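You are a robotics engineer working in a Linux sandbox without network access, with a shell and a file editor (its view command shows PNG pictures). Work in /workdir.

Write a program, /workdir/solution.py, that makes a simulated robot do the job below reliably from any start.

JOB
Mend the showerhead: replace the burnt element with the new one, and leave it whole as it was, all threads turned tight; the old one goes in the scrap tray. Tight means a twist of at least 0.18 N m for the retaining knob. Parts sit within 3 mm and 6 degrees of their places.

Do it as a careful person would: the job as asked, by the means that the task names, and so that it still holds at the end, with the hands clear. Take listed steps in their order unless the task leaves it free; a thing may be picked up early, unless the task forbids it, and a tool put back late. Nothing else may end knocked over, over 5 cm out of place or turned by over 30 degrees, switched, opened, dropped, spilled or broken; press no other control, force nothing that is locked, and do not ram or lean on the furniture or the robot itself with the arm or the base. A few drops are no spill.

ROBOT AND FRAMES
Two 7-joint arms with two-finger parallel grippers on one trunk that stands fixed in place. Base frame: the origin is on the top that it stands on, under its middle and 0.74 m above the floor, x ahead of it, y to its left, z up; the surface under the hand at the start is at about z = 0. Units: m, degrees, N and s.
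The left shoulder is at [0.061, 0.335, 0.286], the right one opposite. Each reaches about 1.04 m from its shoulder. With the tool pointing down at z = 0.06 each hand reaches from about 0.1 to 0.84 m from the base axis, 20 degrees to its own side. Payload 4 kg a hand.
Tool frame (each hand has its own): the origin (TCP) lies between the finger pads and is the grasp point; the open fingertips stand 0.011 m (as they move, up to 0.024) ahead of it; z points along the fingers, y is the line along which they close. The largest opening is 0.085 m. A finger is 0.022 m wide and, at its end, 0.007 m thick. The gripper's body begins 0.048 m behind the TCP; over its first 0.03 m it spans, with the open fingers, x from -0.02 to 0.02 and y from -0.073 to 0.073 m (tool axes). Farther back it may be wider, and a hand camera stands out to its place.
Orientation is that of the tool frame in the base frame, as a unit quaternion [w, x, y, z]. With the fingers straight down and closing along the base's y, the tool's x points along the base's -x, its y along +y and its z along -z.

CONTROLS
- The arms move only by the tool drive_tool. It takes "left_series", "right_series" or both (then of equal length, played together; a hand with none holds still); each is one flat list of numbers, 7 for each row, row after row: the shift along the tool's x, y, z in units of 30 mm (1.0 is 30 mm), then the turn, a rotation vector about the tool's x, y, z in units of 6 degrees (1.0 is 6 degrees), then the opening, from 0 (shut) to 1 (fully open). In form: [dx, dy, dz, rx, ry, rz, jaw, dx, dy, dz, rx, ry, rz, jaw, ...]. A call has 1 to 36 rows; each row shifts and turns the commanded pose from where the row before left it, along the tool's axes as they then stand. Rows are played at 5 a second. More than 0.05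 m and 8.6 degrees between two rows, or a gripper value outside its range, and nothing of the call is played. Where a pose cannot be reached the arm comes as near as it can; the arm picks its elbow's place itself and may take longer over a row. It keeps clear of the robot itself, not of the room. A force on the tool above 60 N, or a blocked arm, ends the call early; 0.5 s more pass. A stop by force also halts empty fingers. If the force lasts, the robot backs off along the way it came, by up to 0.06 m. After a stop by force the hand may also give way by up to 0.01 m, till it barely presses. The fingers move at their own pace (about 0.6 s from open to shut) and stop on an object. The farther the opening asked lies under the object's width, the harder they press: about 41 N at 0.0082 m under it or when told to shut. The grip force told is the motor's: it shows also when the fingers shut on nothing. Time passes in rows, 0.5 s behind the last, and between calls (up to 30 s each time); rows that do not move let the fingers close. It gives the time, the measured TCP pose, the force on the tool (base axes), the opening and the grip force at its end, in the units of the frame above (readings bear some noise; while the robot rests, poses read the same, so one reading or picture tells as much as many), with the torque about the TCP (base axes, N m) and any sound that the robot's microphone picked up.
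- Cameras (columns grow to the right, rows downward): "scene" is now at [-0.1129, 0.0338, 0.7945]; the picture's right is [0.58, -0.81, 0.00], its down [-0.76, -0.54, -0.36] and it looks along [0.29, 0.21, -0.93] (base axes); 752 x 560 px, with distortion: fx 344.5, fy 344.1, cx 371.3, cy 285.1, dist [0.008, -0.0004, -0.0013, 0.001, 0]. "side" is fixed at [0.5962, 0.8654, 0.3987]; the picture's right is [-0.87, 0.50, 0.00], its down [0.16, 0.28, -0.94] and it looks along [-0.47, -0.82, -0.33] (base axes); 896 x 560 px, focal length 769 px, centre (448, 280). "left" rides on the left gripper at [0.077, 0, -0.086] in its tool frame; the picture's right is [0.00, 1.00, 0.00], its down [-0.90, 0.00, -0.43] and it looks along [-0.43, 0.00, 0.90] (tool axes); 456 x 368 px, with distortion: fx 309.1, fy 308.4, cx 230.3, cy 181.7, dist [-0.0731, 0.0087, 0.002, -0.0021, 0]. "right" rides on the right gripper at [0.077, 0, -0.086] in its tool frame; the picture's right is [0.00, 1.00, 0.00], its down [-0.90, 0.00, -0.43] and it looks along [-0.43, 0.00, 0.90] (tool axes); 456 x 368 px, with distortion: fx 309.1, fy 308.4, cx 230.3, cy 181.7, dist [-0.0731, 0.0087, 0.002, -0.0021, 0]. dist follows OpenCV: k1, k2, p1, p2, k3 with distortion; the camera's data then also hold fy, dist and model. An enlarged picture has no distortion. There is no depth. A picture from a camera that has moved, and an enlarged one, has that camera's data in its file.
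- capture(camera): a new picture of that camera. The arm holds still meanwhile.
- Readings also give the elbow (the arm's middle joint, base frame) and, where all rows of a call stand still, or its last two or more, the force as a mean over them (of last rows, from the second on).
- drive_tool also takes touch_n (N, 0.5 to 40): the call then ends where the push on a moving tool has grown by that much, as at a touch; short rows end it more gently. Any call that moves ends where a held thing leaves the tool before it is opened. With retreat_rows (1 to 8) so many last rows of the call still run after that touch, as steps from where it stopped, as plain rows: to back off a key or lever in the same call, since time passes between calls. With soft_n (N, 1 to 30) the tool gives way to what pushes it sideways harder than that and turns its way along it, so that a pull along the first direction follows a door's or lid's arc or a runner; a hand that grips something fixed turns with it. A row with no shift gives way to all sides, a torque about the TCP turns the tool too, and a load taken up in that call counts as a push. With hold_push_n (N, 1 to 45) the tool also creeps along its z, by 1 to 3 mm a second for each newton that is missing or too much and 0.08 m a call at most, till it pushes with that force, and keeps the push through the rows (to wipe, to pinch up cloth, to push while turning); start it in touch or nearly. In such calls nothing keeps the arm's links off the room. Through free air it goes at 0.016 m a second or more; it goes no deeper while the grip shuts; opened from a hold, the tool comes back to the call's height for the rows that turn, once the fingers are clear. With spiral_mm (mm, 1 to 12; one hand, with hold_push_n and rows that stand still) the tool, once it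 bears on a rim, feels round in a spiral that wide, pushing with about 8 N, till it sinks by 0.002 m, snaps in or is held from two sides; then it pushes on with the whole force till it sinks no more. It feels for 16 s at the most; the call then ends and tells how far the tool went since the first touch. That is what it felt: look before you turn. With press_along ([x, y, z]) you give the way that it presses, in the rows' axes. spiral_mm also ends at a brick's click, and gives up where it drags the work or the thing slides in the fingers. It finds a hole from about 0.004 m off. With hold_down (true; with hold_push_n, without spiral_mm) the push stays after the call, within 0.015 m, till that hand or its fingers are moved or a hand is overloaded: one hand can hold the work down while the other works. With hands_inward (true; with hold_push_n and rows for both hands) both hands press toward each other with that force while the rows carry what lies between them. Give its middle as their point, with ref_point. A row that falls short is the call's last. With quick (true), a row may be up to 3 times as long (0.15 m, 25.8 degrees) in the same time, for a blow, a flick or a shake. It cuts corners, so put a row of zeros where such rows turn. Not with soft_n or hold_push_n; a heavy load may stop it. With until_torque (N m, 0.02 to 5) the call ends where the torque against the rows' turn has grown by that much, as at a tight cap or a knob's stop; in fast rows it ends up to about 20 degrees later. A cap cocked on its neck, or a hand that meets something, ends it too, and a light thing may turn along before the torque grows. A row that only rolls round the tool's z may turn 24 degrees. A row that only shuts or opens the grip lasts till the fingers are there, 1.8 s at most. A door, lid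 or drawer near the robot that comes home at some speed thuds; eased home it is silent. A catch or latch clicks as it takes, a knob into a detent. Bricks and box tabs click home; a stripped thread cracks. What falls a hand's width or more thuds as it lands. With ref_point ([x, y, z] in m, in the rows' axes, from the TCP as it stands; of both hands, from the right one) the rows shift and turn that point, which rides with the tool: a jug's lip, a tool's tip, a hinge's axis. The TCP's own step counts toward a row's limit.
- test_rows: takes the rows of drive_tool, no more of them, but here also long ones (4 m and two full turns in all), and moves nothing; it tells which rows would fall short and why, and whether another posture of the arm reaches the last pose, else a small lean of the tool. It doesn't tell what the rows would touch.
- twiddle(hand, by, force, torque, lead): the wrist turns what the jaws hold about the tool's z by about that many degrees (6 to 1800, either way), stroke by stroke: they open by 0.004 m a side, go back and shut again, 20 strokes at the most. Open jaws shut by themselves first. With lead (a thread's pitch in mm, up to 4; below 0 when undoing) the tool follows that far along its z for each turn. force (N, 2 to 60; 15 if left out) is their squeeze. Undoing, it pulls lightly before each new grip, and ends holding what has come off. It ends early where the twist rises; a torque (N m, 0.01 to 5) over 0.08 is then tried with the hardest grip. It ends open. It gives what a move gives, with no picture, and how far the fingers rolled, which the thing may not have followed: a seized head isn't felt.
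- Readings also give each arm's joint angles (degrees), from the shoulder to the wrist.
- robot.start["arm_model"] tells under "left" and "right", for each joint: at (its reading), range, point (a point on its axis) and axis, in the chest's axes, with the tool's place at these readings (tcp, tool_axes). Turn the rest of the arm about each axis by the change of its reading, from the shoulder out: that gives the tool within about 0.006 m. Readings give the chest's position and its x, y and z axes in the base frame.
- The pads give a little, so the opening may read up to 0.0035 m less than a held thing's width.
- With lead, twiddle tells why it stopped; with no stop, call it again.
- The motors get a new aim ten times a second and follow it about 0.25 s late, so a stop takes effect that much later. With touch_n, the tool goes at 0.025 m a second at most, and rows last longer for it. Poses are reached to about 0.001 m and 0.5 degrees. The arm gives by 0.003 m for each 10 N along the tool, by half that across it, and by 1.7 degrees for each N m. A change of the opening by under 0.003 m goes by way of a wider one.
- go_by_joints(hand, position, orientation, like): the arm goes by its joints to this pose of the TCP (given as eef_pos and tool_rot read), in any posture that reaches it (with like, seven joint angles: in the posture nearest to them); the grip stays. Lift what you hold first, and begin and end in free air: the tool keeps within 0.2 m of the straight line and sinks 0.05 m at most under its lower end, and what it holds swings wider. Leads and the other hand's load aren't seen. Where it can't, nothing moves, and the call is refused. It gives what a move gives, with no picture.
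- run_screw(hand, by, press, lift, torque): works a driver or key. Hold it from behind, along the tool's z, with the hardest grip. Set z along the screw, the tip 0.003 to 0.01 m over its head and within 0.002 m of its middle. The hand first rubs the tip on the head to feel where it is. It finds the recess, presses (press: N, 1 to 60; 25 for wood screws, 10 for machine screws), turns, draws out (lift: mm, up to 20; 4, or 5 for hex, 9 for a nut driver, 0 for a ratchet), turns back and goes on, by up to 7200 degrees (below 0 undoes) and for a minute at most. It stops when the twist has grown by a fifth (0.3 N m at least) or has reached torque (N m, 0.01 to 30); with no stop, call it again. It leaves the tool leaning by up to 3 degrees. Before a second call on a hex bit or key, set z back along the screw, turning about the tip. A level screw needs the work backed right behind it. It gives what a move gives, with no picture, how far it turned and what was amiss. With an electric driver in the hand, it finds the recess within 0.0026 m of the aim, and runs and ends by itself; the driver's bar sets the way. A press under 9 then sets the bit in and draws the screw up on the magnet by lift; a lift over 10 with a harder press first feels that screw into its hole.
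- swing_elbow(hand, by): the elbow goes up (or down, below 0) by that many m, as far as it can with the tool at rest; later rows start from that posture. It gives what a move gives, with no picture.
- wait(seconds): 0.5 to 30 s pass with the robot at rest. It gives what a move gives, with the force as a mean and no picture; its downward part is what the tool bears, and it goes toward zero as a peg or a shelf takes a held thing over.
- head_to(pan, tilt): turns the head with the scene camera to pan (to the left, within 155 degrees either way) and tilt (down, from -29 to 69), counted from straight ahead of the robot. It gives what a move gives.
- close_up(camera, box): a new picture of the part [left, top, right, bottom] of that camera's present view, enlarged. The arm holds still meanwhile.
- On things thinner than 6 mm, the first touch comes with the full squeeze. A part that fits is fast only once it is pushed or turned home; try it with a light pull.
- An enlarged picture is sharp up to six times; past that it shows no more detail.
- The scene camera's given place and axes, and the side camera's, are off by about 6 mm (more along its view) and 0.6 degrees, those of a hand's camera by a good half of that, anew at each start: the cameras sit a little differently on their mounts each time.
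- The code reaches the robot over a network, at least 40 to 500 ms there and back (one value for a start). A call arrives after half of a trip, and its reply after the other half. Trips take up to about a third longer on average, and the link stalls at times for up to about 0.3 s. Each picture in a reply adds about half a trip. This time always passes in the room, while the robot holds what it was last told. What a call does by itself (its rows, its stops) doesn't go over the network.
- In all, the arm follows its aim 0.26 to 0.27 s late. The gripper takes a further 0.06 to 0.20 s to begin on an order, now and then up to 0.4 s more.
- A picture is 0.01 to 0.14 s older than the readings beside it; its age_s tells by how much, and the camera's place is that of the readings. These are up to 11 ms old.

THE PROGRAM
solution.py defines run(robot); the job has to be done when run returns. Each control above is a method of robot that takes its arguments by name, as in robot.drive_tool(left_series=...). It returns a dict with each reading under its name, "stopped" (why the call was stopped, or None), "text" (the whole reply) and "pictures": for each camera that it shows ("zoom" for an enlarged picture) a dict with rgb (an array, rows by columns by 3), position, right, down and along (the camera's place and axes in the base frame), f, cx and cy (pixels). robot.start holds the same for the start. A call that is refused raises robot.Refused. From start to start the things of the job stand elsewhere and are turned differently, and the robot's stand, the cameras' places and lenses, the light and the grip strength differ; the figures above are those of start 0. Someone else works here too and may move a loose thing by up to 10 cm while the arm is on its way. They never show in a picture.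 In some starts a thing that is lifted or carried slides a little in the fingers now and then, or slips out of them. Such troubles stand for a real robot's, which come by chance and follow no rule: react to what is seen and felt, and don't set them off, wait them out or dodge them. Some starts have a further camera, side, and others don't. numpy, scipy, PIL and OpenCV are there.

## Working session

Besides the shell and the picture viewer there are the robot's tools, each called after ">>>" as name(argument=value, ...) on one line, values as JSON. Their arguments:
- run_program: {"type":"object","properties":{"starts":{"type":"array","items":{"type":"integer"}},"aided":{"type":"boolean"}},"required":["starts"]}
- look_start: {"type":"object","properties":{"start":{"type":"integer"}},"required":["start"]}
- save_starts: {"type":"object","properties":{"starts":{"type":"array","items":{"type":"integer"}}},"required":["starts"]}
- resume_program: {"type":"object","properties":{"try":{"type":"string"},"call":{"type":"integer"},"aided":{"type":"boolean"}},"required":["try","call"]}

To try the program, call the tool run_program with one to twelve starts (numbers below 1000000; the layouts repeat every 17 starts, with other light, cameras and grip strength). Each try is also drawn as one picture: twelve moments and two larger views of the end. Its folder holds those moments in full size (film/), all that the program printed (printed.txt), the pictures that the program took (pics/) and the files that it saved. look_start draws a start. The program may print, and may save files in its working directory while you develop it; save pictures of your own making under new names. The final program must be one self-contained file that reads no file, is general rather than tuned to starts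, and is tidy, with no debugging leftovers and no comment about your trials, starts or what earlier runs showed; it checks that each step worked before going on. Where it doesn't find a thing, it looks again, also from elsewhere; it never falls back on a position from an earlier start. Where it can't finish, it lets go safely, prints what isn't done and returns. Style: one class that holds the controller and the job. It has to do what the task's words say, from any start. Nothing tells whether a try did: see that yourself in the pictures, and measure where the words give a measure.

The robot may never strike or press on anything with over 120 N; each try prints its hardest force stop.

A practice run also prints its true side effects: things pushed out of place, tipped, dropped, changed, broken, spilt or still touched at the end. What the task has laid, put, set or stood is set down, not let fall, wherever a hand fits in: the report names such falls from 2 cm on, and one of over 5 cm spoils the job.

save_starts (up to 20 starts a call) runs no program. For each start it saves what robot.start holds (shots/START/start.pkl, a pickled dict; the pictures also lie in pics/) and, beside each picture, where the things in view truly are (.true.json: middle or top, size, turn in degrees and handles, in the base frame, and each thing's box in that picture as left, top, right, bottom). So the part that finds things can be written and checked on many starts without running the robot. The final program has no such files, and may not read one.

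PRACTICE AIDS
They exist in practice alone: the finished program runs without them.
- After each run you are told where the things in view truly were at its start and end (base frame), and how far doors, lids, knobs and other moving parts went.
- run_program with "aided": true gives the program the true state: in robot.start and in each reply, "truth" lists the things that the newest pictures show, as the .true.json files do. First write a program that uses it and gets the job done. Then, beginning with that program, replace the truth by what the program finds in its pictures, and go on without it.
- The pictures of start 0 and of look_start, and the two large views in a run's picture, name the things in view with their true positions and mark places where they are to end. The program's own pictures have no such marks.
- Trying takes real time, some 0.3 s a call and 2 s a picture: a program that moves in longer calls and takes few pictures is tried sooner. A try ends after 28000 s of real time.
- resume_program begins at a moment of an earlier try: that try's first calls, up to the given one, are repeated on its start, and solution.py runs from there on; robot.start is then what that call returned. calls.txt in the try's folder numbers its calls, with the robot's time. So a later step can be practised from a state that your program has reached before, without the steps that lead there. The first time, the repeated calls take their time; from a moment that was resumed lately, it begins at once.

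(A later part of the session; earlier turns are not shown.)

```bash
cd /workdir && cat src/a_head.py src/b_arm.py src/c_plan.py
```

```text
"""Mend the showerhead: swap its burnt element for the new one and build it up again.

One hand (the worker) takes the parts off the rod, sets them on free places of the
table and puts them back. The other hand (the holder) steadies the showerhead by its
pipe while the knob is turned and while the burnt element is pulled.

A pose is [x, y, z, yaw, tilt]: the TCP, the turn about the vertical (180 puts the
hand's camera on the side away from the robot; it is never wrapped) and the lean about
the line along which the fingers close. Lengths are in m, angles in degrees.
"""
import copy
import itertools
from functools import partial
from types import SimpleNamespace

import cv2
import numpy as np
from scipy import ndimage, optimize
from scipy.spatial.distance import cdist

HANDS = ("left", "right")
OTHER = {"left": "right", "right": "left"}
SIDE = {"left": 1.0, "right": -1.0}
UP = np.array([0.0, 0.0, 1.0])
FULL_OPENING = 0.085
MAX_ROWS = 36
TRAVEL_HEIGHT = 0.15          # fingertips and loads pass over the showerhead at this height
HOVER_HEIGHT = 0.20           # the TCP waits and looks over the rod at this height
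ELBOW_CHOICES = (0.0, 0.10, -0.10, 0.20)      # how far the elbow may be put to the outer side
GRASP_TILTS = (0.0, 15.0, -15.0, 30.0, -30.0, 40.0, -40.0)
TRAY_TILTS = (0.0, 10.0, -10.0, 20.0, -20.0)
TURNING_TILTS = (50.0, -40.0, 60.0, -30.0)    # from these the hand can make a quarter turn
TILT_RANGE = (-48.0, 68.0)
LOWEST_GRIP = 0.028           # the fingertips clear the table with the TCP at this height
HIGH_GRIP = 0.043             # and at this one the rim of a tray
LOOK_HEIGHT = 0.13            # of the TCP, for a close look at a fallen part
MOST_TILT = 10.0              # a part that leans more in the fingers is set down and taken anew
MOST_SLIDE = 0.015            # how far a part can slide down in the fingers and still be held
FINGER_ROOM = 0.015           # how much wider than a part the fingers open
TRIES = 5                     # for each step of the job
SHOULDER_ROOM = 0.086         # a hand that goes up or down keeps this far from the other arm's column
TIP_AHEAD = 0.0235            # from the TCP to the fingertips

# Balls (x, y, z, radius) that cover a hand, in its tool frame, and the camera post.
HAND_BALLS = np.array([
    [0, 0.023, 0.008, 0.015], [0, -0.023, 0.008, 0.015],
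    [0, 0.034, -0.024, 0.022], [0, -0.034, -0.024, 0.022],
    [0, 0.040, -0.058, 0.026], [0, -0.040, -0.058, 0.026],
    [0, 0, -0.088, 0.042], [0, 0, -0.130, 0.044], [-0.034, 0, -0.102, 0.030],
    [0.050, 0, -0.112, 0.022], [0.085, 0, -0.097, 0.027],
    [0.052, 0.024, -0.160, 0.026], [0.052, -0.024, -0.160, 0.026],
    [0, 0, -0.180, 0.046], [0, 0, -0.240, 0.046]])
POST_BALLS = np.array(
    [[0, 0, 0.025, 0.055], [0.030, 0, 0.080, 0.042], [-0.030, 0, 0.080, 0.042]]
    + [[-0.26 * (z - 0.09), 0, z, 0.032] for z in np.arange(0.13, 0.80, 0.05)])

# Poses (x, y, z, turn, tilt) from which the left hand looks at the table; the right one mirrors them.
SURVEYS = (
    ((0.40, 0.36, 0.38, 0.0, 12.0), (0.38, 0.11, 0.38, 0.0, 15.0), (0.25, 0.12, 0.38, 0.0, 12.0)),
    ((0.30, 0.62, 0.36, 70.0, 10.0), (0.33, 0.40, 0.36, -30.0, 0.0), (0.30, 0.20, 0.36, 30.0, 0.0),
     (0.22, 0.00, 0.36, -50.0, 10.0), (0.14, 0.10, 0.36, -80.0, 0.0)))

# The map of the table: its corner, cell size and cells, and the heights that it tells apart.
MAP_CORNER = np.array([-0.10, -0.60])
MAP_CELL = 0.005
MAP_SHAPE = (170, 260)
MAP_LEVELS = np.array([0.012, 0.025, 0.04, 0.055, 0.07, 0.09, 0.11, 0.135, 0.16, 0.19, 0.225, 0.27])
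OPEN_LEVELS = np.array([0.0, 0.012, 0.025, 0.04, 0.055])
CLUTTER_HEIGHT = 0.07
TRAY_HEIGHT = 0.024
TRAY_FLOOR = 0.004
LEAFLET_FROM = 0.36
LEAFLET_SLOPE = 1.4
LEAFLET_HEIGHT = 0.27

# The showerhead's pipe and thread.
PIPE_HEIGHT = 0.022
PIPE_END = 0.127
PIPE_GRIP = (0.085, 0.030)    # the holder's TCP: distance from the rod, height
PIPE_APPROACH = 0.13
PIPE_WIDTH = 0.024
PIPE_OPENING = 0.051
HOLDER_WAY = 0.28             # this far from the rod, the holder is low over the table
MOST_SHIFT = 0.036            # how far the showerhead may be slid from where it was found, to make room
ROD_TOP = 0.128
THREAD_START = 0.1235         # the height of the knob's foot where the thread takes
SEAT_TOLERANCE = 0.003
KNOB_TOLERANCE = 0.0055       # the knob's ribs blur its height in a picture
PITCH = 0.00125
MOST_TURNS = 11.0
ROLL_STEP = 12.0
THREAD_TURN = 32.0            # the thread takes within this turn
THREAD_SEARCHES = ((0.0016, 5), (0.003, 8))      # radius and number of the places tried round the rod's middle
ROD_SEARCH = 0.002 * np.array([[0, 0], [0, 0], [1, 0], [-1, 0], [0, 1], [0, -1]])      # the same for the other parts
SEATING_TORQUE = 0.22
LAST_TURN = 12.0              # the knob is tightened by three such turns
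TIGHT_TORQUE = 0.22

COVERS = ("rose", "strainer", "chamber")      # what lies between the knob and the element, from the top

# The parts. radius, height: outline; seat: height of the foot on the showerhead;
# grip: TCP above the foot; width: between the pads.
PARTS = {
    "knob": SimpleNamespace(radius=0.016, height=0.018, seat=0.116, grip=0.027, width=0.032),
    "rose": SimpleNamespace(radius=0.055, height=0.050, seat=0.066, grip=0.063, width=0.032),
    "strainer": SimpleNamespace(radius=0.043, height=0.016, seat=0.082, grip=0.029, width=0.022),
    "chamber": SimpleNamespace(radius=0.024, height=0.052, seat=0.030, grip=0.058, width=0.048),
    "burnt element": SimpleNamespace(radius=0.016, height=0.044, seat=0.030, grip=0.054, width=0.032),
    "new element": SimpleNamespace(radius=0.016, height=0.044, seat=0.030, grip=0.054, width=0.032),
}

# Colours, counted from that of the table: the logs of red and of blue over green, their tolerance,
# and the least and the most of the log of green.
COLOURS = {
    "table": (0.0, 0.0, 0.09, -0.65, 1.0), "nearly table": (0.0, 0.0, 0.16, -0.9, 1.0),
    "blue": (-0.24, 0.28, 0.22, -1.2, 1.0),
    "pale": (0.22, -0.12, 0.14, -0.45, 2.0), "grey": (0.17, -0.06, 0.11, -0.8, 0.6),
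    "dark": (0.3, -0.12, 0.25, -3.0, -0.2),
    "red": (1.02, -0.2, 0.26, -2.0, 1.0), "yellow": (0.43, -1.25, 0.28, -2.0, 1.0)}
GOOD_FIT = 0.5                # for a thing at its expected place
SURE_FIT = 0.66               # for a thing found anywhere
FALLEN_FIT = 0.55             # for the contour of a part that may lie in any way
CAMERA_DOUBT = [-0.012, -0.006, 0.0, 0.006, 0.012]      # how far off in height things may seem before calibration
HELD_LEANS = (0.0, -3.0, 3.0, -7.0, 7.0, -12.0, 12.0, -18.0, 18.0)      # the knob is too low to show a lean
TILT_DOUBT = 0.05             # a held part counts as tipped only if that fits this much better

# What the things look like. sections: (z, radius, z, radius) of the solid pieces, from the foot up;
# rings: (z, radius) of the edges; face: (z, inner and outer radius) of a top face of the given colour.
SHAPES = {
    "knob": SimpleNamespace(
        sections=[(0.0, 0.0158, 0.015, 0.0158)], rings=[(0.0, 0.0158), (0.015, 0.0158), (0.018, 0.0119)],
        face=(0.018, 0.002, 0.011), colour="blue"),
    "rose": SimpleNamespace(
        sections=[(0.0, 0.055, 0.033, 0.0537), (0.038, 0.016, 0.050, 0.016)],
        rings=[(0.0, 0.055), (0.033, 0.0537), (0.050, 0.016), (0.050, 0.0048)],
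        face=(0.038, 0.027, 0.043), colour="pale", dots=(0.038, np.array([0.023, 0.031, 0.039, 0.046]))),
    "strainer": SimpleNamespace(
        sections=[(0.0, 0.043, 0.004, 0.043), (0.004, 0.011, 0.016, 0.011)],
        rings=[(0.004, 0.043), (0.016, 0.011), (0.016, 0.0052)], face=(0.004, 0.016, 0.040), colour="grey"),
    "chamber": SimpleNamespace(
        sections=[(0.0, 0.024, 0.052, 0.024)], rings=[(0.0, 0.024), (0.052, 0.024), (0.052, 0.0058)],
        face=(0.052, 0.010, 0.020), colour="blue"),
    "burnt element": SimpleNamespace(
        sections=[(0.0, 0.016, 0.044, 0.016)], rings=[(0.0, 0.016), (0.044, 0.016), (0.044, 0.005)],
        face=(0.044, 0.008, 0.013), colour="dark"),
    "new element": SimpleNamespace(
        sections=[(0.0, 0.016, 0.005, 0.016), (0.005, 0.015, 0.030, 0.015), (0.030, 0.016, 0.044, 0.016)],
        rings=[(0.0, 0.016), (0.030, 0.016), (0.044, 0.016), (0.044, 0.005)],
        face=(0.044, 0.008, 0.013), colour="pale"),
    "body": SimpleNamespace(
        sections=[(0.0, 0.055, 0.030, 0.055), (0.030, 0.004, 0.1265, 0.004)],
        rings=[(0.066, 0.055), (0.066, 0.050), (0.128, 0.003)], face=(0.066, 0.0515, 0.0535), colour="pale"),
    "pipe": SimpleNamespace(
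        sections=[(0.055, 0.012, 0.099, 0.012), (0.099, 0.015, 0.115, 0.015)],
        rings=[(0.099, 0.015), (0.115, 0.015)]),
}

# The parts that can topple, with the edges (z, radius) that tell their ends apart.
END_MARKS = {"knob": [(0.0, 0.0045), (0.018, 0.0119)], "chamber": [(0.0, 0.022), (0.052, 0.0058)],
             "burnt element": [(0.044, 0.005)], "new element": [(0.005, 0.016), (0.007, 0.016), (0.009, 0.016)]}


class Mender:
    """The controller of both arms and the job that they do."""

    def __init__(self, robot):
        self.robot = robot
        self.state = dict(robot.start)
        self.arms = {hand: self.read_arm_model(hand) for hand in HANDS}
        self.aim, self.sent = {}, {}
        for hand in HANDS:
            self.adopt_reading(hand, near_yaw=0.0)
        self.jaw = {hand: 1.0 for hand in HANDS}
        self.held = {hand: None for hand in HANDS}
        self.lenses = {hand: self.read_lens(hand) for hand in HANDS}
        self.mount = {}               # correction of each calibrated hand camera
        self.table_colour = {}
        self.ground = np.zeros(MAP_SHAPE)
        self.open_at = np.zeros((len(OPEN_LEVELS), *MAP_SHAPE), bool)
        self.covered, self.in_tray = np.zeros((2, *MAP_SHAPE), bool)
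        self.loose = {}               # where the parts stand that are off the showerhead
        self.fallen = {}              # the axes of the parts that have to be seen upright again
        self.lost = None              # the hand that a part has left, and the part's name
        self.stack = ["burnt element", "chamber", "strainer", "rose", "knob"]
        self.parked_yaw = {}
        self.rod = self.pipe = self.tray = None
        self.found_at = None          # where the rod was before the hands came near it
        self.worker = self.rod_yaw = None
        self.hold = None              # the plan by which the pipe is being held

    # ------------------------------------------------------------------ geometry

    @staticmethod
    def turn(vector):
        """The rotation matrix of a rotation vector (radians)."""
        return cv2.Rodrigues(np.asarray(vector, float))[0]

    @staticmethod
    def turn_vector(matrix):
        return cv2.Rodrigues(np.ascontiguousarray(matrix))[0].ravel()

    @staticmethod
    def heading(angle):
        return np.array([np.cos(np.radians(angle)), np.sin(np.radians(angle))])

    @staticmethod
    def bearing(vector):
        return np.degrees(np.arctan2(vector[1], vector[0]))

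    @staticmethod
    def wrap(angle):
        return (angle + 180.0) % 360.0 - 180.0

    def tool_axes(self, pose):
        yaw, tilt = np.radians(pose[3:])
        return self.turn([0, 0, yaw]) @ np.diag([-1.0, 1.0, -1.0]) @ self.turn([0, tilt, 0])

    @staticmethod
    def raised(pose, height):
        return np.array([pose[0], pose[1], height, pose[3], pose[4]])

    @staticmethod
    def line(start, end, step=0.045, turn=8.0):
        """The poses of the rows that lead from start to end."""
        change = np.asarray(end, float) - start
        count = max(np.linalg.norm(change[:3]) / step, np.hypot(*change[3:]) / turn)
        count = int(np.ceil(count - 1e-6))
        return [start + change * (k + 1) / count for k in range(count)]

    # ----------------------------------------------------------------- arm model

    def read_arm_model(self, hand):
        model = self.robot.start["arm_model"][hand]
        chest = np.array(self.robot.start["chest position"])
        axes = np.array(model["axis"])
        points = np.array(model["point"]) + chest
        return SimpleNamespace(
            at=np.radians(model["at"]), range=np.radians(model["range"]), points=points,
            axes=axes / np.linalg.norm(axes, axis=1, keepdims=True), base=points[0, :2],
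            tcp=np.array(model["tcp"]) + chest, tool=np.array(model["tool_axes"]).T)

    def joints(self, hand):
        return np.radians(self.state[hand + "_joint angles"])

    def chain(self, hand, joints):
        """Points and axes of the joints, the TCP and the tool's axes."""
        arm = self.arms[hand]
        rotation, shift = np.eye(3), np.zeros(3)
        points, axes = np.empty((7, 3)), np.empty((7, 3))
        for k in range(7):
            points[k] = rotation @ arm.points[k] + shift
            axes[k] = rotation @ arm.axes[k]
            step = self.turn(axes[k] * (joints[k] - arm.at[k]))
            rotation, shift = step @ rotation, step @ (shift - points[k]) + points[k]
        return points, axes, rotation @ arm.tcp + shift, rotation @ arm.tool

    @staticmethod
    def outward(hand, points):
        """The level direction from the line of shoulder and wrist to the outer side of an arm."""
        side = SIDE[hand] * np.cross(UP, points[5] - points[1])
        return side / np.linalg.norm(side)

    def elbow_offset(self, hand, joints):
        points = self.chain(hand, joints)[0]
        return self.outward(hand, points) @ (points[3] - points[1])

    def solve(self, hand, joints, pose, elbow_out=None):
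        """The joints at a pose, reached with the least motion, as the arm does it; else None.

        With elbow_out, the elbow is put that far to the outer side of the arm.
        """
        wanted = self.tool_axes(pose)
        for _ in range(5 if elbow_out is None else 25):
            points, axes, tcp, tool = self.chain(hand, joints)
            error = np.r_[pose[:3] - tcp, self.turn_vector(wanted @ tool.T)]
            jacobian = np.vstack([np.cross(axes, tcp - points).T, axes.T])
            if elbow_out is not None:
                outward = self.outward(hand, points)
                error = np.r_[error, elbow_out - outward @ (points[3] - points[1])]
                lever = np.cross(axes, points[3] - points) @ outward * (np.arange(7) < 3)
                jacobian = np.vstack([jacobian, lever])
            if np.abs(error).max() < 1e-3:
                low, high = self.arms[hand].range.T
                margin = np.radians([4, 4, 4, 2, 4, 4, 6])
                bent = joints[3] > np.radians(18)
                return joints if bent and np.all((joints > low + margin) & (joints < high - margin)) else None
            damped = jacobian @ jacobian.T + 1e-5 * np.eye(len(error))
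            joints = joints + np.clip(jacobian.T @ np.linalg.solve(damped, error), -0.3, 0.3)
        return None

    def trace(self, hand, joints, poses):
        """The joints at each of the poses, or None if one of them is out of reach."""
        postures = []
        for pose in poses:
< truncated lines 295-435 >
...3] - self.bearing(self.measured(hand)[1][:, 1]) + 90.0) for pose in some]
            self.adopt_reading(hand, near_yaw=some[int(np.argmin(np.abs(joints_turn)))][3])
            if not asked:
                raise RuntimeError(f"the {hand} arm was stopped: {reply['stopped'] or 'out of reach'}")
            return True
        return False

    def adopt_touch(self, hand, start, end):
        """After a touch, the commanded pose lies on the line of the rows, as far as the tool got."""
        length = np.linalg.norm(end[:3] - start[:3])
        if length < 1e-4:
            return False
        share = (self.measured(hand)[0] - start[:3]) @ (end[:3] - start[:3]) / length ** 2
        self.aim[hand] = start + (end - start) * share
        self.sent[hand] = (self.aim[hand][:3].copy(), self.tool_axes(self.aim[hand]))
        return True

    def move(self, hand, pose, step=0.045, still=0, **options):
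        return self.drive(hand, self.line(self.aim[hand], pose, step) + [np.array(pose)] * still, **options)

    def move_to_height(self, hand, height, step=0.045, still=0, **options):
        return self.move(hand, self.raised(self.aim[hand], height), step, still, **options)

    def ease_down(self, hand, pose):
        """Come down to a pose in free air, at the end in short rows, and learn how far the hand has drifted."""
        above = self.raised(pose, pose[2] + 0.012)
        self.drive(hand, self.line(self.aim[hand], above, step=0.03) + self.line(above, pose, step=0.002))
        self.sent[hand] = (self.measured(hand)[0], self.sent[hand][1])

    def set_jaw(self, hand, opening):
        self.drive(hand, [self.aim[hand]] * 2, [min(opening / FULL_OPENING, 1.0)] * 2)
        return self.state[hand + "_width"]

    def mean_force(self, hand):
        return np.array(self.state.get(hand + "_mean force") or self.state[hand + "_force"])

    def go_by_joints(self, hand, pose, joints):
        yaw, tilt = np.radians(pose[3:]) / 2.0 + [0.0, np.pi / 2.0]
        orientation = [np.cos(yaw) * np.cos(tilt), -np.sin(yaw) * np.sin(tilt),
                       np.cos(yaw) * np.sin(tilt), np.sin(yaw) * np.cos(tilt)]
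        try:
            reply = self.call("go_by_joints", hand=hand, position=pose[:3].tolist(),
                              orientation=[float(value) for value in orientation], like=np.degrees(joints).tolist())
        except self.robot.Refused:
            return False
        self.adopt_reading(hand, near_yaw=pose[3])
        if reply["stopped"] or np.linalg.norm(self.aim[hand][:3] - pose[:3]) > 0.01:
            raise RuntimeError(f"the {hand} arm was stopped on its way: {reply['stopped']}")
        self.aim[hand] = np.array(pose)
        self.sent[hand] = (pose[:3].copy(), self.tool_axes(pose))
        return True

    # ------------------------------------------------------------------ planning

    def other_arm(self, hand):
        return self.balls(OTHER[hand], self.joints(OTHER[hand]))

    def travel_height(self, hand):
        held = self.held[hand]
        return TRAVEL_HEIGHT + (PARTS[held.name].grip + 0.005 if held else TIP_AHEAD)

    def is_clear(self, hand, postures, other, room=None):
        covers = [self.balls(hand, posture) for posture in postures]
        return (all(self.robot_gap(balls, other) > 0.003 for balls in covers)
                and (room is None or all(self.room_gap(room, balls[11:-1]) > 0.003 for balls in covers)))

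    def is_relaxed(self, hand, joints):
        """Whether the elbow is about upward and the upper arm not twisted far."""
        return abs(self.elbow_offset(hand, joints)) < 0.17 and abs(joints[2]) < np.radians(95.0)

    def in_reach(self, hand, poses):
        """Ask the robot whether the arm gets through these poses."""
        some = poses[::-(len(poses) // MAX_ROWS + 1)][::-1]
        rows = self.series(hand, some, [self.jaw[hand]] * len(some))
        return "fall short" not in self.robot.test_rows(**{hand + "_series": rows})["text"]

    def route(self, hand, goal, onward):
        """The poses of a way up, over the table and down to the goal from which the hand can go onward; else None."""
        start, base, top = self.aim[hand], self.arms[hand].base, self.travel_height(hand)
        room, other = self.room(), self.other_arm(hand)
        above_start, above_goal = self.raised(start, max(start[2], top)), self.raised(goal, max(goal[2], top))
        if np.linalg.norm(goal[:2] - start[:2]) < 0.02 and np.abs(goal[3:] - start[3:]).max() < 1.0:
            above_start, above_goal = (self.raised(pose, max(start[2], goal[2])) for pose in (start, goal))
            room = None
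        middle = (above_start + above_goal) / 2.0
        wide = np.r_[base + 0.38 * self.heading(self.bearing(middle[:2] - base)), middle[2:]]
        for detour in ([], [wide], [middle + [0.08, 0.0, 0.04, 0.0, 0.0]]):
            corners = [above_start, *detour, above_goal]
            rise, sink = self.line(start, above_start), self.line(above_goal, goal)
            level = sum((self.line(a, b) for a, b in zip(corners, corners[1:])), [])
            if level:
                rise, level = rise + rise[-1:], level + (level[-1:] if sink else [])
            poses = rise + level + sink
            whole_way = poses + self.line(goal, onward)
            postures = self.trace(hand, self.joints(hand), whole_way)
            if postures == [] or (
                    postures and self.is_relaxed(hand, postures[-1]) and self.is_clear(hand, postures, other)
                    and self.is_clear(hand, postures[len(rise):len(rise) + len(level)], other, room)
                    and self.in_reach(hand, whole_way)):
                return poses
        return None

    def travel_by_joints(self, hand, goal, onward, elbows):
        """Go to the goal from high above, with the elbow at the first of the given offsets that suits."""
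        top = self.travel_height(hand) + 0.06
        above_goal, other = self.raised(goal, max(goal[2], top)), self.other_arm(hand)
        down = self.line(above_goal, goal)
        whole_way = [above_goal, *down, *self.line(goal, onward)]
        for elbow_out in elbows:
            joints = self.posture(hand, above_goal, elbow_out)
            postures = None if joints is None else self.trace(hand, joints, whole_way)
            if postures and self.is_clear(hand, postures, other):
                start = self.aim[hand]
                stretched = self.trace(hand, self.joints(hand), self.line(start, self.raised(start, top))) is None
                self.move_to_height(hand, max(start[2], self.travel_height(hand) if stretched else top))
                if self.go_by_joints(hand, above_goal, joints):
                    self.drive(hand, down + [goal])
                    return True
        return False

    def try_travel(self, hand, goal, onward):
        """Go to the goal, in a posture from which the hand can go on to the pose onward. Tell if there was a way."""
        poses = self.route(hand, goal, onward)
        if poses is None:
            return self.travel_by_joints(hand, goal, onward, ELBOW_CHOICES)
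        self.drive(hand, poses + poses[-1:])
        return True

    def travel(self, hand, goal, onward=None):
        if not self.try_travel(hand, goal, goal if onward is None else onward):
            raise RuntimeError(f"the {hand} hand has no free way to {np.round(goal[:2], 2)}")

    def go_to_rest(self, hand):
        rest = self.rest_pose(hand)
        if np.linalg.norm(self.aim[hand] - rest) > 0.01 and not self.travel_by_joints(hand, rest, rest, [0.0]):
            self.travel(hand, rest)

    def best_pose(self, hand, choices, room):
        """Of pairs of a cost and a pose, the cheapest that the hand can get down to, with room to spare; else None."""
        other = self.balls(OTHER[hand], self.posture(OTHER[hand], self.rest_pose(OTHER[hand])))
        fixed = np.vstack([other, POST_BALLS, self.balls(hand, self.joints(hand))[:5]])
        ranked = []
        for cost, pose in choices:
            axes = self.tool_axes(pose)
            balls = np.c_[pose[:3] + HAND_BALLS[:, :3] @ axes.T, HAND_BALLS[:, 3]]
            reach = np.linalg.norm(pose[:3] - 0.3095 * axes[:, 2] - self.arms[hand].points[1])
            beside = np.linalg.norm(balls[2:, :2] - self.arms[OTHER[hand]].base, axis=1) - balls[2:, 3]
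            gap = min(self.room_gap(room, balls), self.gap(balls, fixed) - 0.006, beside.min() - SHOULDER_ROOM)
            if 0.255 < reach < 0.72 and gap > 0.0 and (balls[2:, 2] - balls[2:, 3]).min() > 0.004:
                ranked.append((cost + 60.0 * max(0.025 - gap, 0.0), len(ranked), pose))
        for cost, _, pose in sorted(ranked)[:15]:
            high = self.raised(pose, max(pose[2], TRAVEL_HEIGHT + 0.07))
            for elbow_out in ELBOW_CHOICES:
                joints = self.posture(hand, high, elbow_out)
                postures = None if joints is None else self.trace(hand, joints, [high] + self.line(high, pose))
                if postures and self.is_clear(hand, postures, other):
                    return cost, pose
        return None

    def pose_choices(self, hand, place, height, like=None, tilts=(0.0,)):
        """Poses over a place with their costs: best is a relaxed wrist, or a yaw like the given one."""
        middle = self.facing_out(hand, place)
        like = middle + 20.0 * SIDE[hand] if like is None else like
        return [(abs(yaw - like) / 90.0 + abs(tilt) / 15.0, np.array([*place[:2], height, yaw, tilt]))
                for yaw in like + 15.0 * np.arange(-24, 25) if abs(yaw - middle) < 168.0 for tilt in tilts]

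    def over_rod(self, hand, like=None):
        """The pose in which a hand hovers over the rod and can go on down to the element; else None."""
        lowest = PARTS["burnt element"].seat + PARTS["burnt element"].grip
        found = self.best_pose(hand, self.pose_choices(hand, self.rod, lowest, like), self.room(["showerhead"]))
        return None if found is None else self.raised(found[1], HOVER_HEIGHT)

    def pipe_pose(self, lean, back=0.0):
        pose = np.array([*(self.rod + PIPE_GRIP[0] * self.heading(self.pipe)), PIPE_GRIP[1], self.pipe + 180.0, -lean])
        pose[:3] -= back * self.tool_axes(pose)[:, 2]
        return pose

    def roll_sweep(self, hand, joints, pose, room, other):
        """For each yaw that the worker can take over the rod: its balls when hovering, at knob and at element."""
        heights = [HOVER_HEIGHT] + [PARTS[name].seat + PARTS[name].grip for name in ("knob", "burnt element")]
        middle = self.facing_out(hand, pose)
        sweep = {}
        for way in (1, -1):
            turned = joints
            for steps in itertools.count(0 if way > 0 else 1):
                yaw = pose[3] + way * steps * ROLL_STEP
                postures = self.trace(hand, turned, [np.array([*self.rod, z, yaw, 0.0]) for z in heights])
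                if postures is None or abs(yaw - middle) > 190.0:
                    break
                turned = postures[0]
                covers = [self.balls(hand, posture) for posture in postures]
                if self.robot_gap(covers[0], other) < 0.003:
                    break
                sweep[way * steps] = (yaw, covers, [self.room_gap(room, balls[17:-1]) for balls in covers])
        return [sweep[key] for key in sorted(sweep)]

    def plan_hold(self, worker, joints, pose):
        """How the other hand best holds the pipe while the worker, hovering in this posture, works at the rod."""
        holder = OTHER[worker]
        room, solid_room = self.room(["showerhead"]), self.room(["showerhead", "clutter"])
        resting = self.posture(holder, self.rest_pose(holder))
        sweep = self.roll_sweep(worker, joints, pose, room, self.balls(holder, resting))
        if not sweep:
            return None
        yaws = np.array([yaw for yaw, _, _ in sweep])
        plans = []
        for elbow_out, lean in itertools.product((0.0, 0.10, 0.17, 0.22, 0.26), (36.0, 30.0, 25.0)):
            near = self.pipe_pose(lean, PIPE_APPROACH)
            high = self.raised(near, TRAVEL_HEIGHT + TIP_AHEAD + 0.06)
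            entry = self.posture(holder, high, elbow_out)
            inward = None if entry is None else self.trace(
                holder, entry, self.line(high, near) + self.line(near, self.pipe_pose(lean)))
            if inward is None:
                continue
            way_in = [self.balls(holder, posture) for posture in [*np.linspace(resting, entry, 8), *inward]]
            if any(self.robot_gap(balls, POST_BALLS) < 0.003 or self.room_gap(solid_room, balls[11:-1]) < -0.012
                   for balls in way_in):
                continue
            table_gap = min(self.room_gap(room, balls[11:-1]) for balls in way_in)
            holding, way_in = way_in[-1], np.vstack(way_in)
            gaps = np.array([[min(self.robot_gap(balls, other), free + 0.01)
                              for balls, other, free in zip(covers, (way_in, holding, holding), frees)]
                             for _, covers, frees in sweep])
            runs, count = ndimage.label(gaps[:, 1] > 0.008)
            for run in range(1, count + 1):
                inside = np.flatnonzero(runs == run)
                waiting = np.minimum(gaps[inside].min(axis=1), 0.03) - 2e-5 * np.abs(yaws[inside] - pose[3])
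                wait = inside[np.argmax(waiting)]
                while len(inside) > 21 or (len(inside) > 13 and gaps[inside[[0, -1]], 1].min() < 0.016):
                    ends = inside[[0, -1]]
                    worth = np.minimum(gaps[ends, 1], 0.04) - 1e-5 * np.abs(yaws[ends] - yaws[wait]) + (ends == wait)
                    inside = inside[1:] if worth[0] < worth[1] else inside[:-1]
                stroke = yaws[inside[-1]] - yaws[inside[0]]
                if stroke >= 60.0 and waiting.max() > 0.004:
                    score = (min(stroke, 200.0) / 100.0 + 40.0 * waiting.max() + 60.0 * min(table_gap, 0.012)
                             + 20.0 * min(gaps[inside, 1].min(), 0.025) - 1.5 * elbow_out)
                    plans.append(SimpleNamespace(score=score, holder=holder, elbow_out=elbow_out, lean=lean,
                                                 wait_yaw=yaws[wait], stroke=(yaws[inside[0]], yaws[inside[-1]])))
        return max(plans, key=lambda plan: plan.score, default=None)

    def hold_merit(self, worker):
        """How well the hands could work together with this one at the rod; minus infinity if not at all."""
        hover = self.over_rod(worker)
        joints = None if hover is None else self.posture(worker, hover)
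        plan = None if joints is None else self.plan_hold(worker, joints, hover)
        return plan.score if plan else -np.inf

    def room_merit(self, rod, loose):
        """The same for the better worker, if the rod and the loose parts stood at these places."""
        imagined = copy.copy(self)
        imagined.rod, imagined.loose = rod, loose
        return max(map(imagined.hold_merit, HANDS))
```

```bash
cd /workdir && sed -n 125,285p src/b_arm.py
```

```text
                return joints if bent and np.all((joints > low + margin) & (joints < high - margin)) else None
            damped = jacobian @ jacobian.T + 1e-5 * np.eye(len(error))
            joints = joints + np.clip(jacobian.T @ np.linalg.solve(damped, error), -0.3, 0.3)
        return None

    def trace(self, hand, joints, poses):
        """The joints at each of the poses, or None if one of them is out of reach."""
        postures = []
        for pose in poses:
            joints = self.solve(hand, joints, pose)
            if joints is None:
                return None
            postures.append(joints)
        return postures

    @staticmethod
    def rest_pose(hand):
        return np.array([0.34, 0.56 * SIDE[hand], 0.30, 180.0 + 40.0 * SIDE[hand], 0.0])

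    def facing_out(self, hand, place):
        """The yaw at which the wrist is in the middle of its range."""
        return 180.0 + self.bearing(np.asarray(place[:2]) - self.arms[hand].base)

    def posture(self, hand, pose, elbow_out=0.0):
        """The joints at a pose with the elbow up, or that far to the outer side; else None."""
        yaw = self.facing_out(hand, pose)
        joints = np.radians([SIDE[hand] * (180.0 - yaw), 25.0, 0.0, 95.0, 0.0, 60.0, SIDE[hand] * (yaw - pose[3])])
        for out in np.linspace(0.0, elbow_out, 1 + int(np.ceil(abs(elbow_out) / 0.05))):
            joints = None if joints is None else self.solve(hand, joints, pose, out)
        return joints

    def balls(self, hand, joints):
        """Balls that cover an arm: its column (4), upper arm (7), forearm (6), hand and load (1)."""
        points, _, tcp, tool = self.chain(hand, joints)
        column = [[*points[0, :2], z, 0.05] for z in (0.04, 0.10, 0.16, 0.22)]
        upper = np.c_[np.linspace(points[1], points[3], 7), [0.068, 0.062, 0.055, 0.048, 0.048, 0.055, 0.062]]
        fore = np.c_[np.linspace(points[3], points[5], 7)[1:], [0.05, 0.045, 0.042, 0.042, 0.048, 0.055]]
        tool_balls = np.c_[tcp + HAND_BALLS[:, :3] @ tool.T, HAND_BALLS[:, 3]]
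        load = [*(tcp + 0.02 * tool[:, 2]), PARTS[self.held[hand].name].radius if self.held[hand] else 0.0]
        return np.vstack([column, upper, fore, tool_balls, load])

    @staticmethod
    def gap(first, second):
        return (cdist(first[:, :3], second[:, :3]) - first[:, 3:] - second[:, 3]).min()

    def robot_gap(self, balls, other):
        """How far an arm keeps from its own column, the camera post and the other arm."""
        return min(self.gap(balls[16:], balls[:8]), self.gap(balls[4:], POST_BALLS), self.gap(balls[4:], other))

    # ------------------------------------------------------------ map of the table

    @staticmethod
    def map_points():
        cells = np.stack(np.indices(MAP_SHAPE), axis=-1)
        return MAP_CORNER + MAP_CELL * cells

    @staticmethod
    def map_cells(points):
        cells = np.rint((np.asarray(points)[..., :2] - MAP_CORNER) / MAP_CELL).astype(int)
        cells = np.clip(cells, 0, np.array(MAP_SHAPE) - 1)
        return cells[..., 0], cells[..., 1]

    @staticmethod
    def depth(cells):
        """For each of these cells, the distance from their edge."""
        return ndimage.distance_transform_edt(cells) * MAP_CELL

    def showerhead_distance(self, length=PIPE_END):
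        """For each cell, the distance from the rod and from a line of this length along the pipe."""
        offset = self.map_points() - self.rod
        along = np.clip(offset @ self.heading(self.pipe), 0.0, length)
        from_pipe = np.linalg.norm(offset - along[..., None] * self.heading(self.pipe), axis=-1)
        return np.linalg.norm(offset, axis=-1), from_pipe

    def heights(self, without=()):
        """How high things stand on the table, apart from those named."""
        heights = self.ground.copy()
        if "clutter" in without:
            heights[(heights <= CLUTTER_HEIGHT) & ~self.in_tray] = 0.0
        if self.rod is not None and "showerhead" not in without:
            from_rod, from_pipe = self.showerhead_distance()
            for inside, height in ((from_pipe < 0.016, 0.04), (from_rod < 0.057, 0.11), (from_rod < 0.018, 0.135)):
                heights[inside] = np.maximum(heights[inside], height)
        for name, place in self.loose.items():
            if name not in without:
                inside = np.linalg.norm(self.map_points() - place[:2], axis=-1) < PARTS[name].radius + 0.002
                heights[inside] = np.maximum(heights[inside], PARTS[name].height)
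        return heights

    def room(self, without=()):
        """For each level and cell, the distance to the nearest thing that reaches up to that level."""
        heights = self.heights(without)
        below = np.r_[0.0, MAP_LEVELS[:-1]]
        fields = [cv2.distanceTransform((heights <= level).astype(np.uint8), cv2.DIST_L2, 5) for level in below]
        return np.minimum(np.array(fields), 1000.0) * MAP_CELL

    def room_gap(self, room, balls):
        rows, columns = self.map_cells(balls)
        above = np.maximum(balls[:, 2] - MAP_LEVELS[:, None], 0.0)
        return (np.hypot(room[:, rows, columns], above) - balls[:, 3]).min()

    # -------------------------------------------------------------------- motion

    def call(self, control, **arguments):
        reply = getattr(self.robot, control)(**arguments)
        self.state.update(reply)
        return reply

    def measured(self, hand):
        """The TCP and the tool's axes as they read."""
        w, *vector = self.state[hand + "_tool_rot"]
        length = np.linalg.norm(vector)
        axes = self.turn(np.array(vector) * 2.0 * np.arctan2(length, w) / max(length, 1e-9))
        return np.array(self.state[hand + "_eef_pos"]), axes

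    def adopt_reading(self, hand, near_yaw):
        tcp, axes = self.measured(hand)
        yaw = near_yaw + self.wrap(self.bearing(axes[:, 1]) - 90.0 - near_yaw)
        tilt = np.degrees(np.arctan2(axes[2, 0], -axes[2, 2]))
        self.aim[hand] = np.r_[tcp, yaw, tilt]
        self.sent[hand] = (tcp, axes)

    def series(self, hand, poses, jaws):
        """The rows for drive_tool that lead through the poses."""
        tcp, axes = self.sent[hand]
        rows = []
        for pose, jaw in zip(poses, jaws):
            next_axes = self.tool_axes(pose)
            turn = np.degrees(self.turn_vector(axes.T @ next_axes))
            rows += [*(axes.T @ (pose[:3] - tcp) / 0.03), *(turn / 6.0), jaw]
            tcp, axes = pose[:3], next_axes
        return [round(float(value), 6) for value in rows]

    def drive(self, hand, poses, jaws=None, **options):
        """Play the poses. Tell whether a touch or torque that was asked for ended them early."""
        jaws = [self.jaw[hand]] * len(poses) if jaws is None else jaws
        for first in range(0, len(poses), MAX_ROWS):
            some, some_jaws = poses[first:first + MAX_ROWS], jaws[first:first + MAX_ROWS]
            start = self.aim[hand]
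            reply = self.call("drive_tool", **{hand + "_series": self.series(hand, some, some_jaws)}, **options)
            self.jaw[hand] = some_jaws[-1]
            short = "out of reach" in reply["text"]
            if not reply["stopped"] and not short:
                self.aim[hand] = np.array(some[-1])
                self.sent[hand] = (self.aim[hand][:3].copy(), self.tool_axes(some[-1]))
                continue
            asked = not short and "asked" in reply["stopped"]
            if asked and "touch_n" in options and self.adopt_touch(hand, start, some[-1]):
                return True
            joints_turn = [self.wrap(pose[3] - self.bearing(self.measured(hand)[1][:, 1]) + 90.0) for pose in some]
            self.adopt_reading(hand, near_yaw=some[int(np.argmin(np.abs(joints_turn)))][3])
            if not asked:
                raise RuntimeError(f"the {hand} arm was stopped: {reply['stopped'] or 'out of reach'}")
            return True
        return False

    def adopt_touch(self, hand, start, end):
        """After a touch, the commanded pose lies on the line of the rows, as far as the tool got."""
        length = np.linalg.norm(end[:3] - start[:3])
        if length < 1e-4:
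            return False
```

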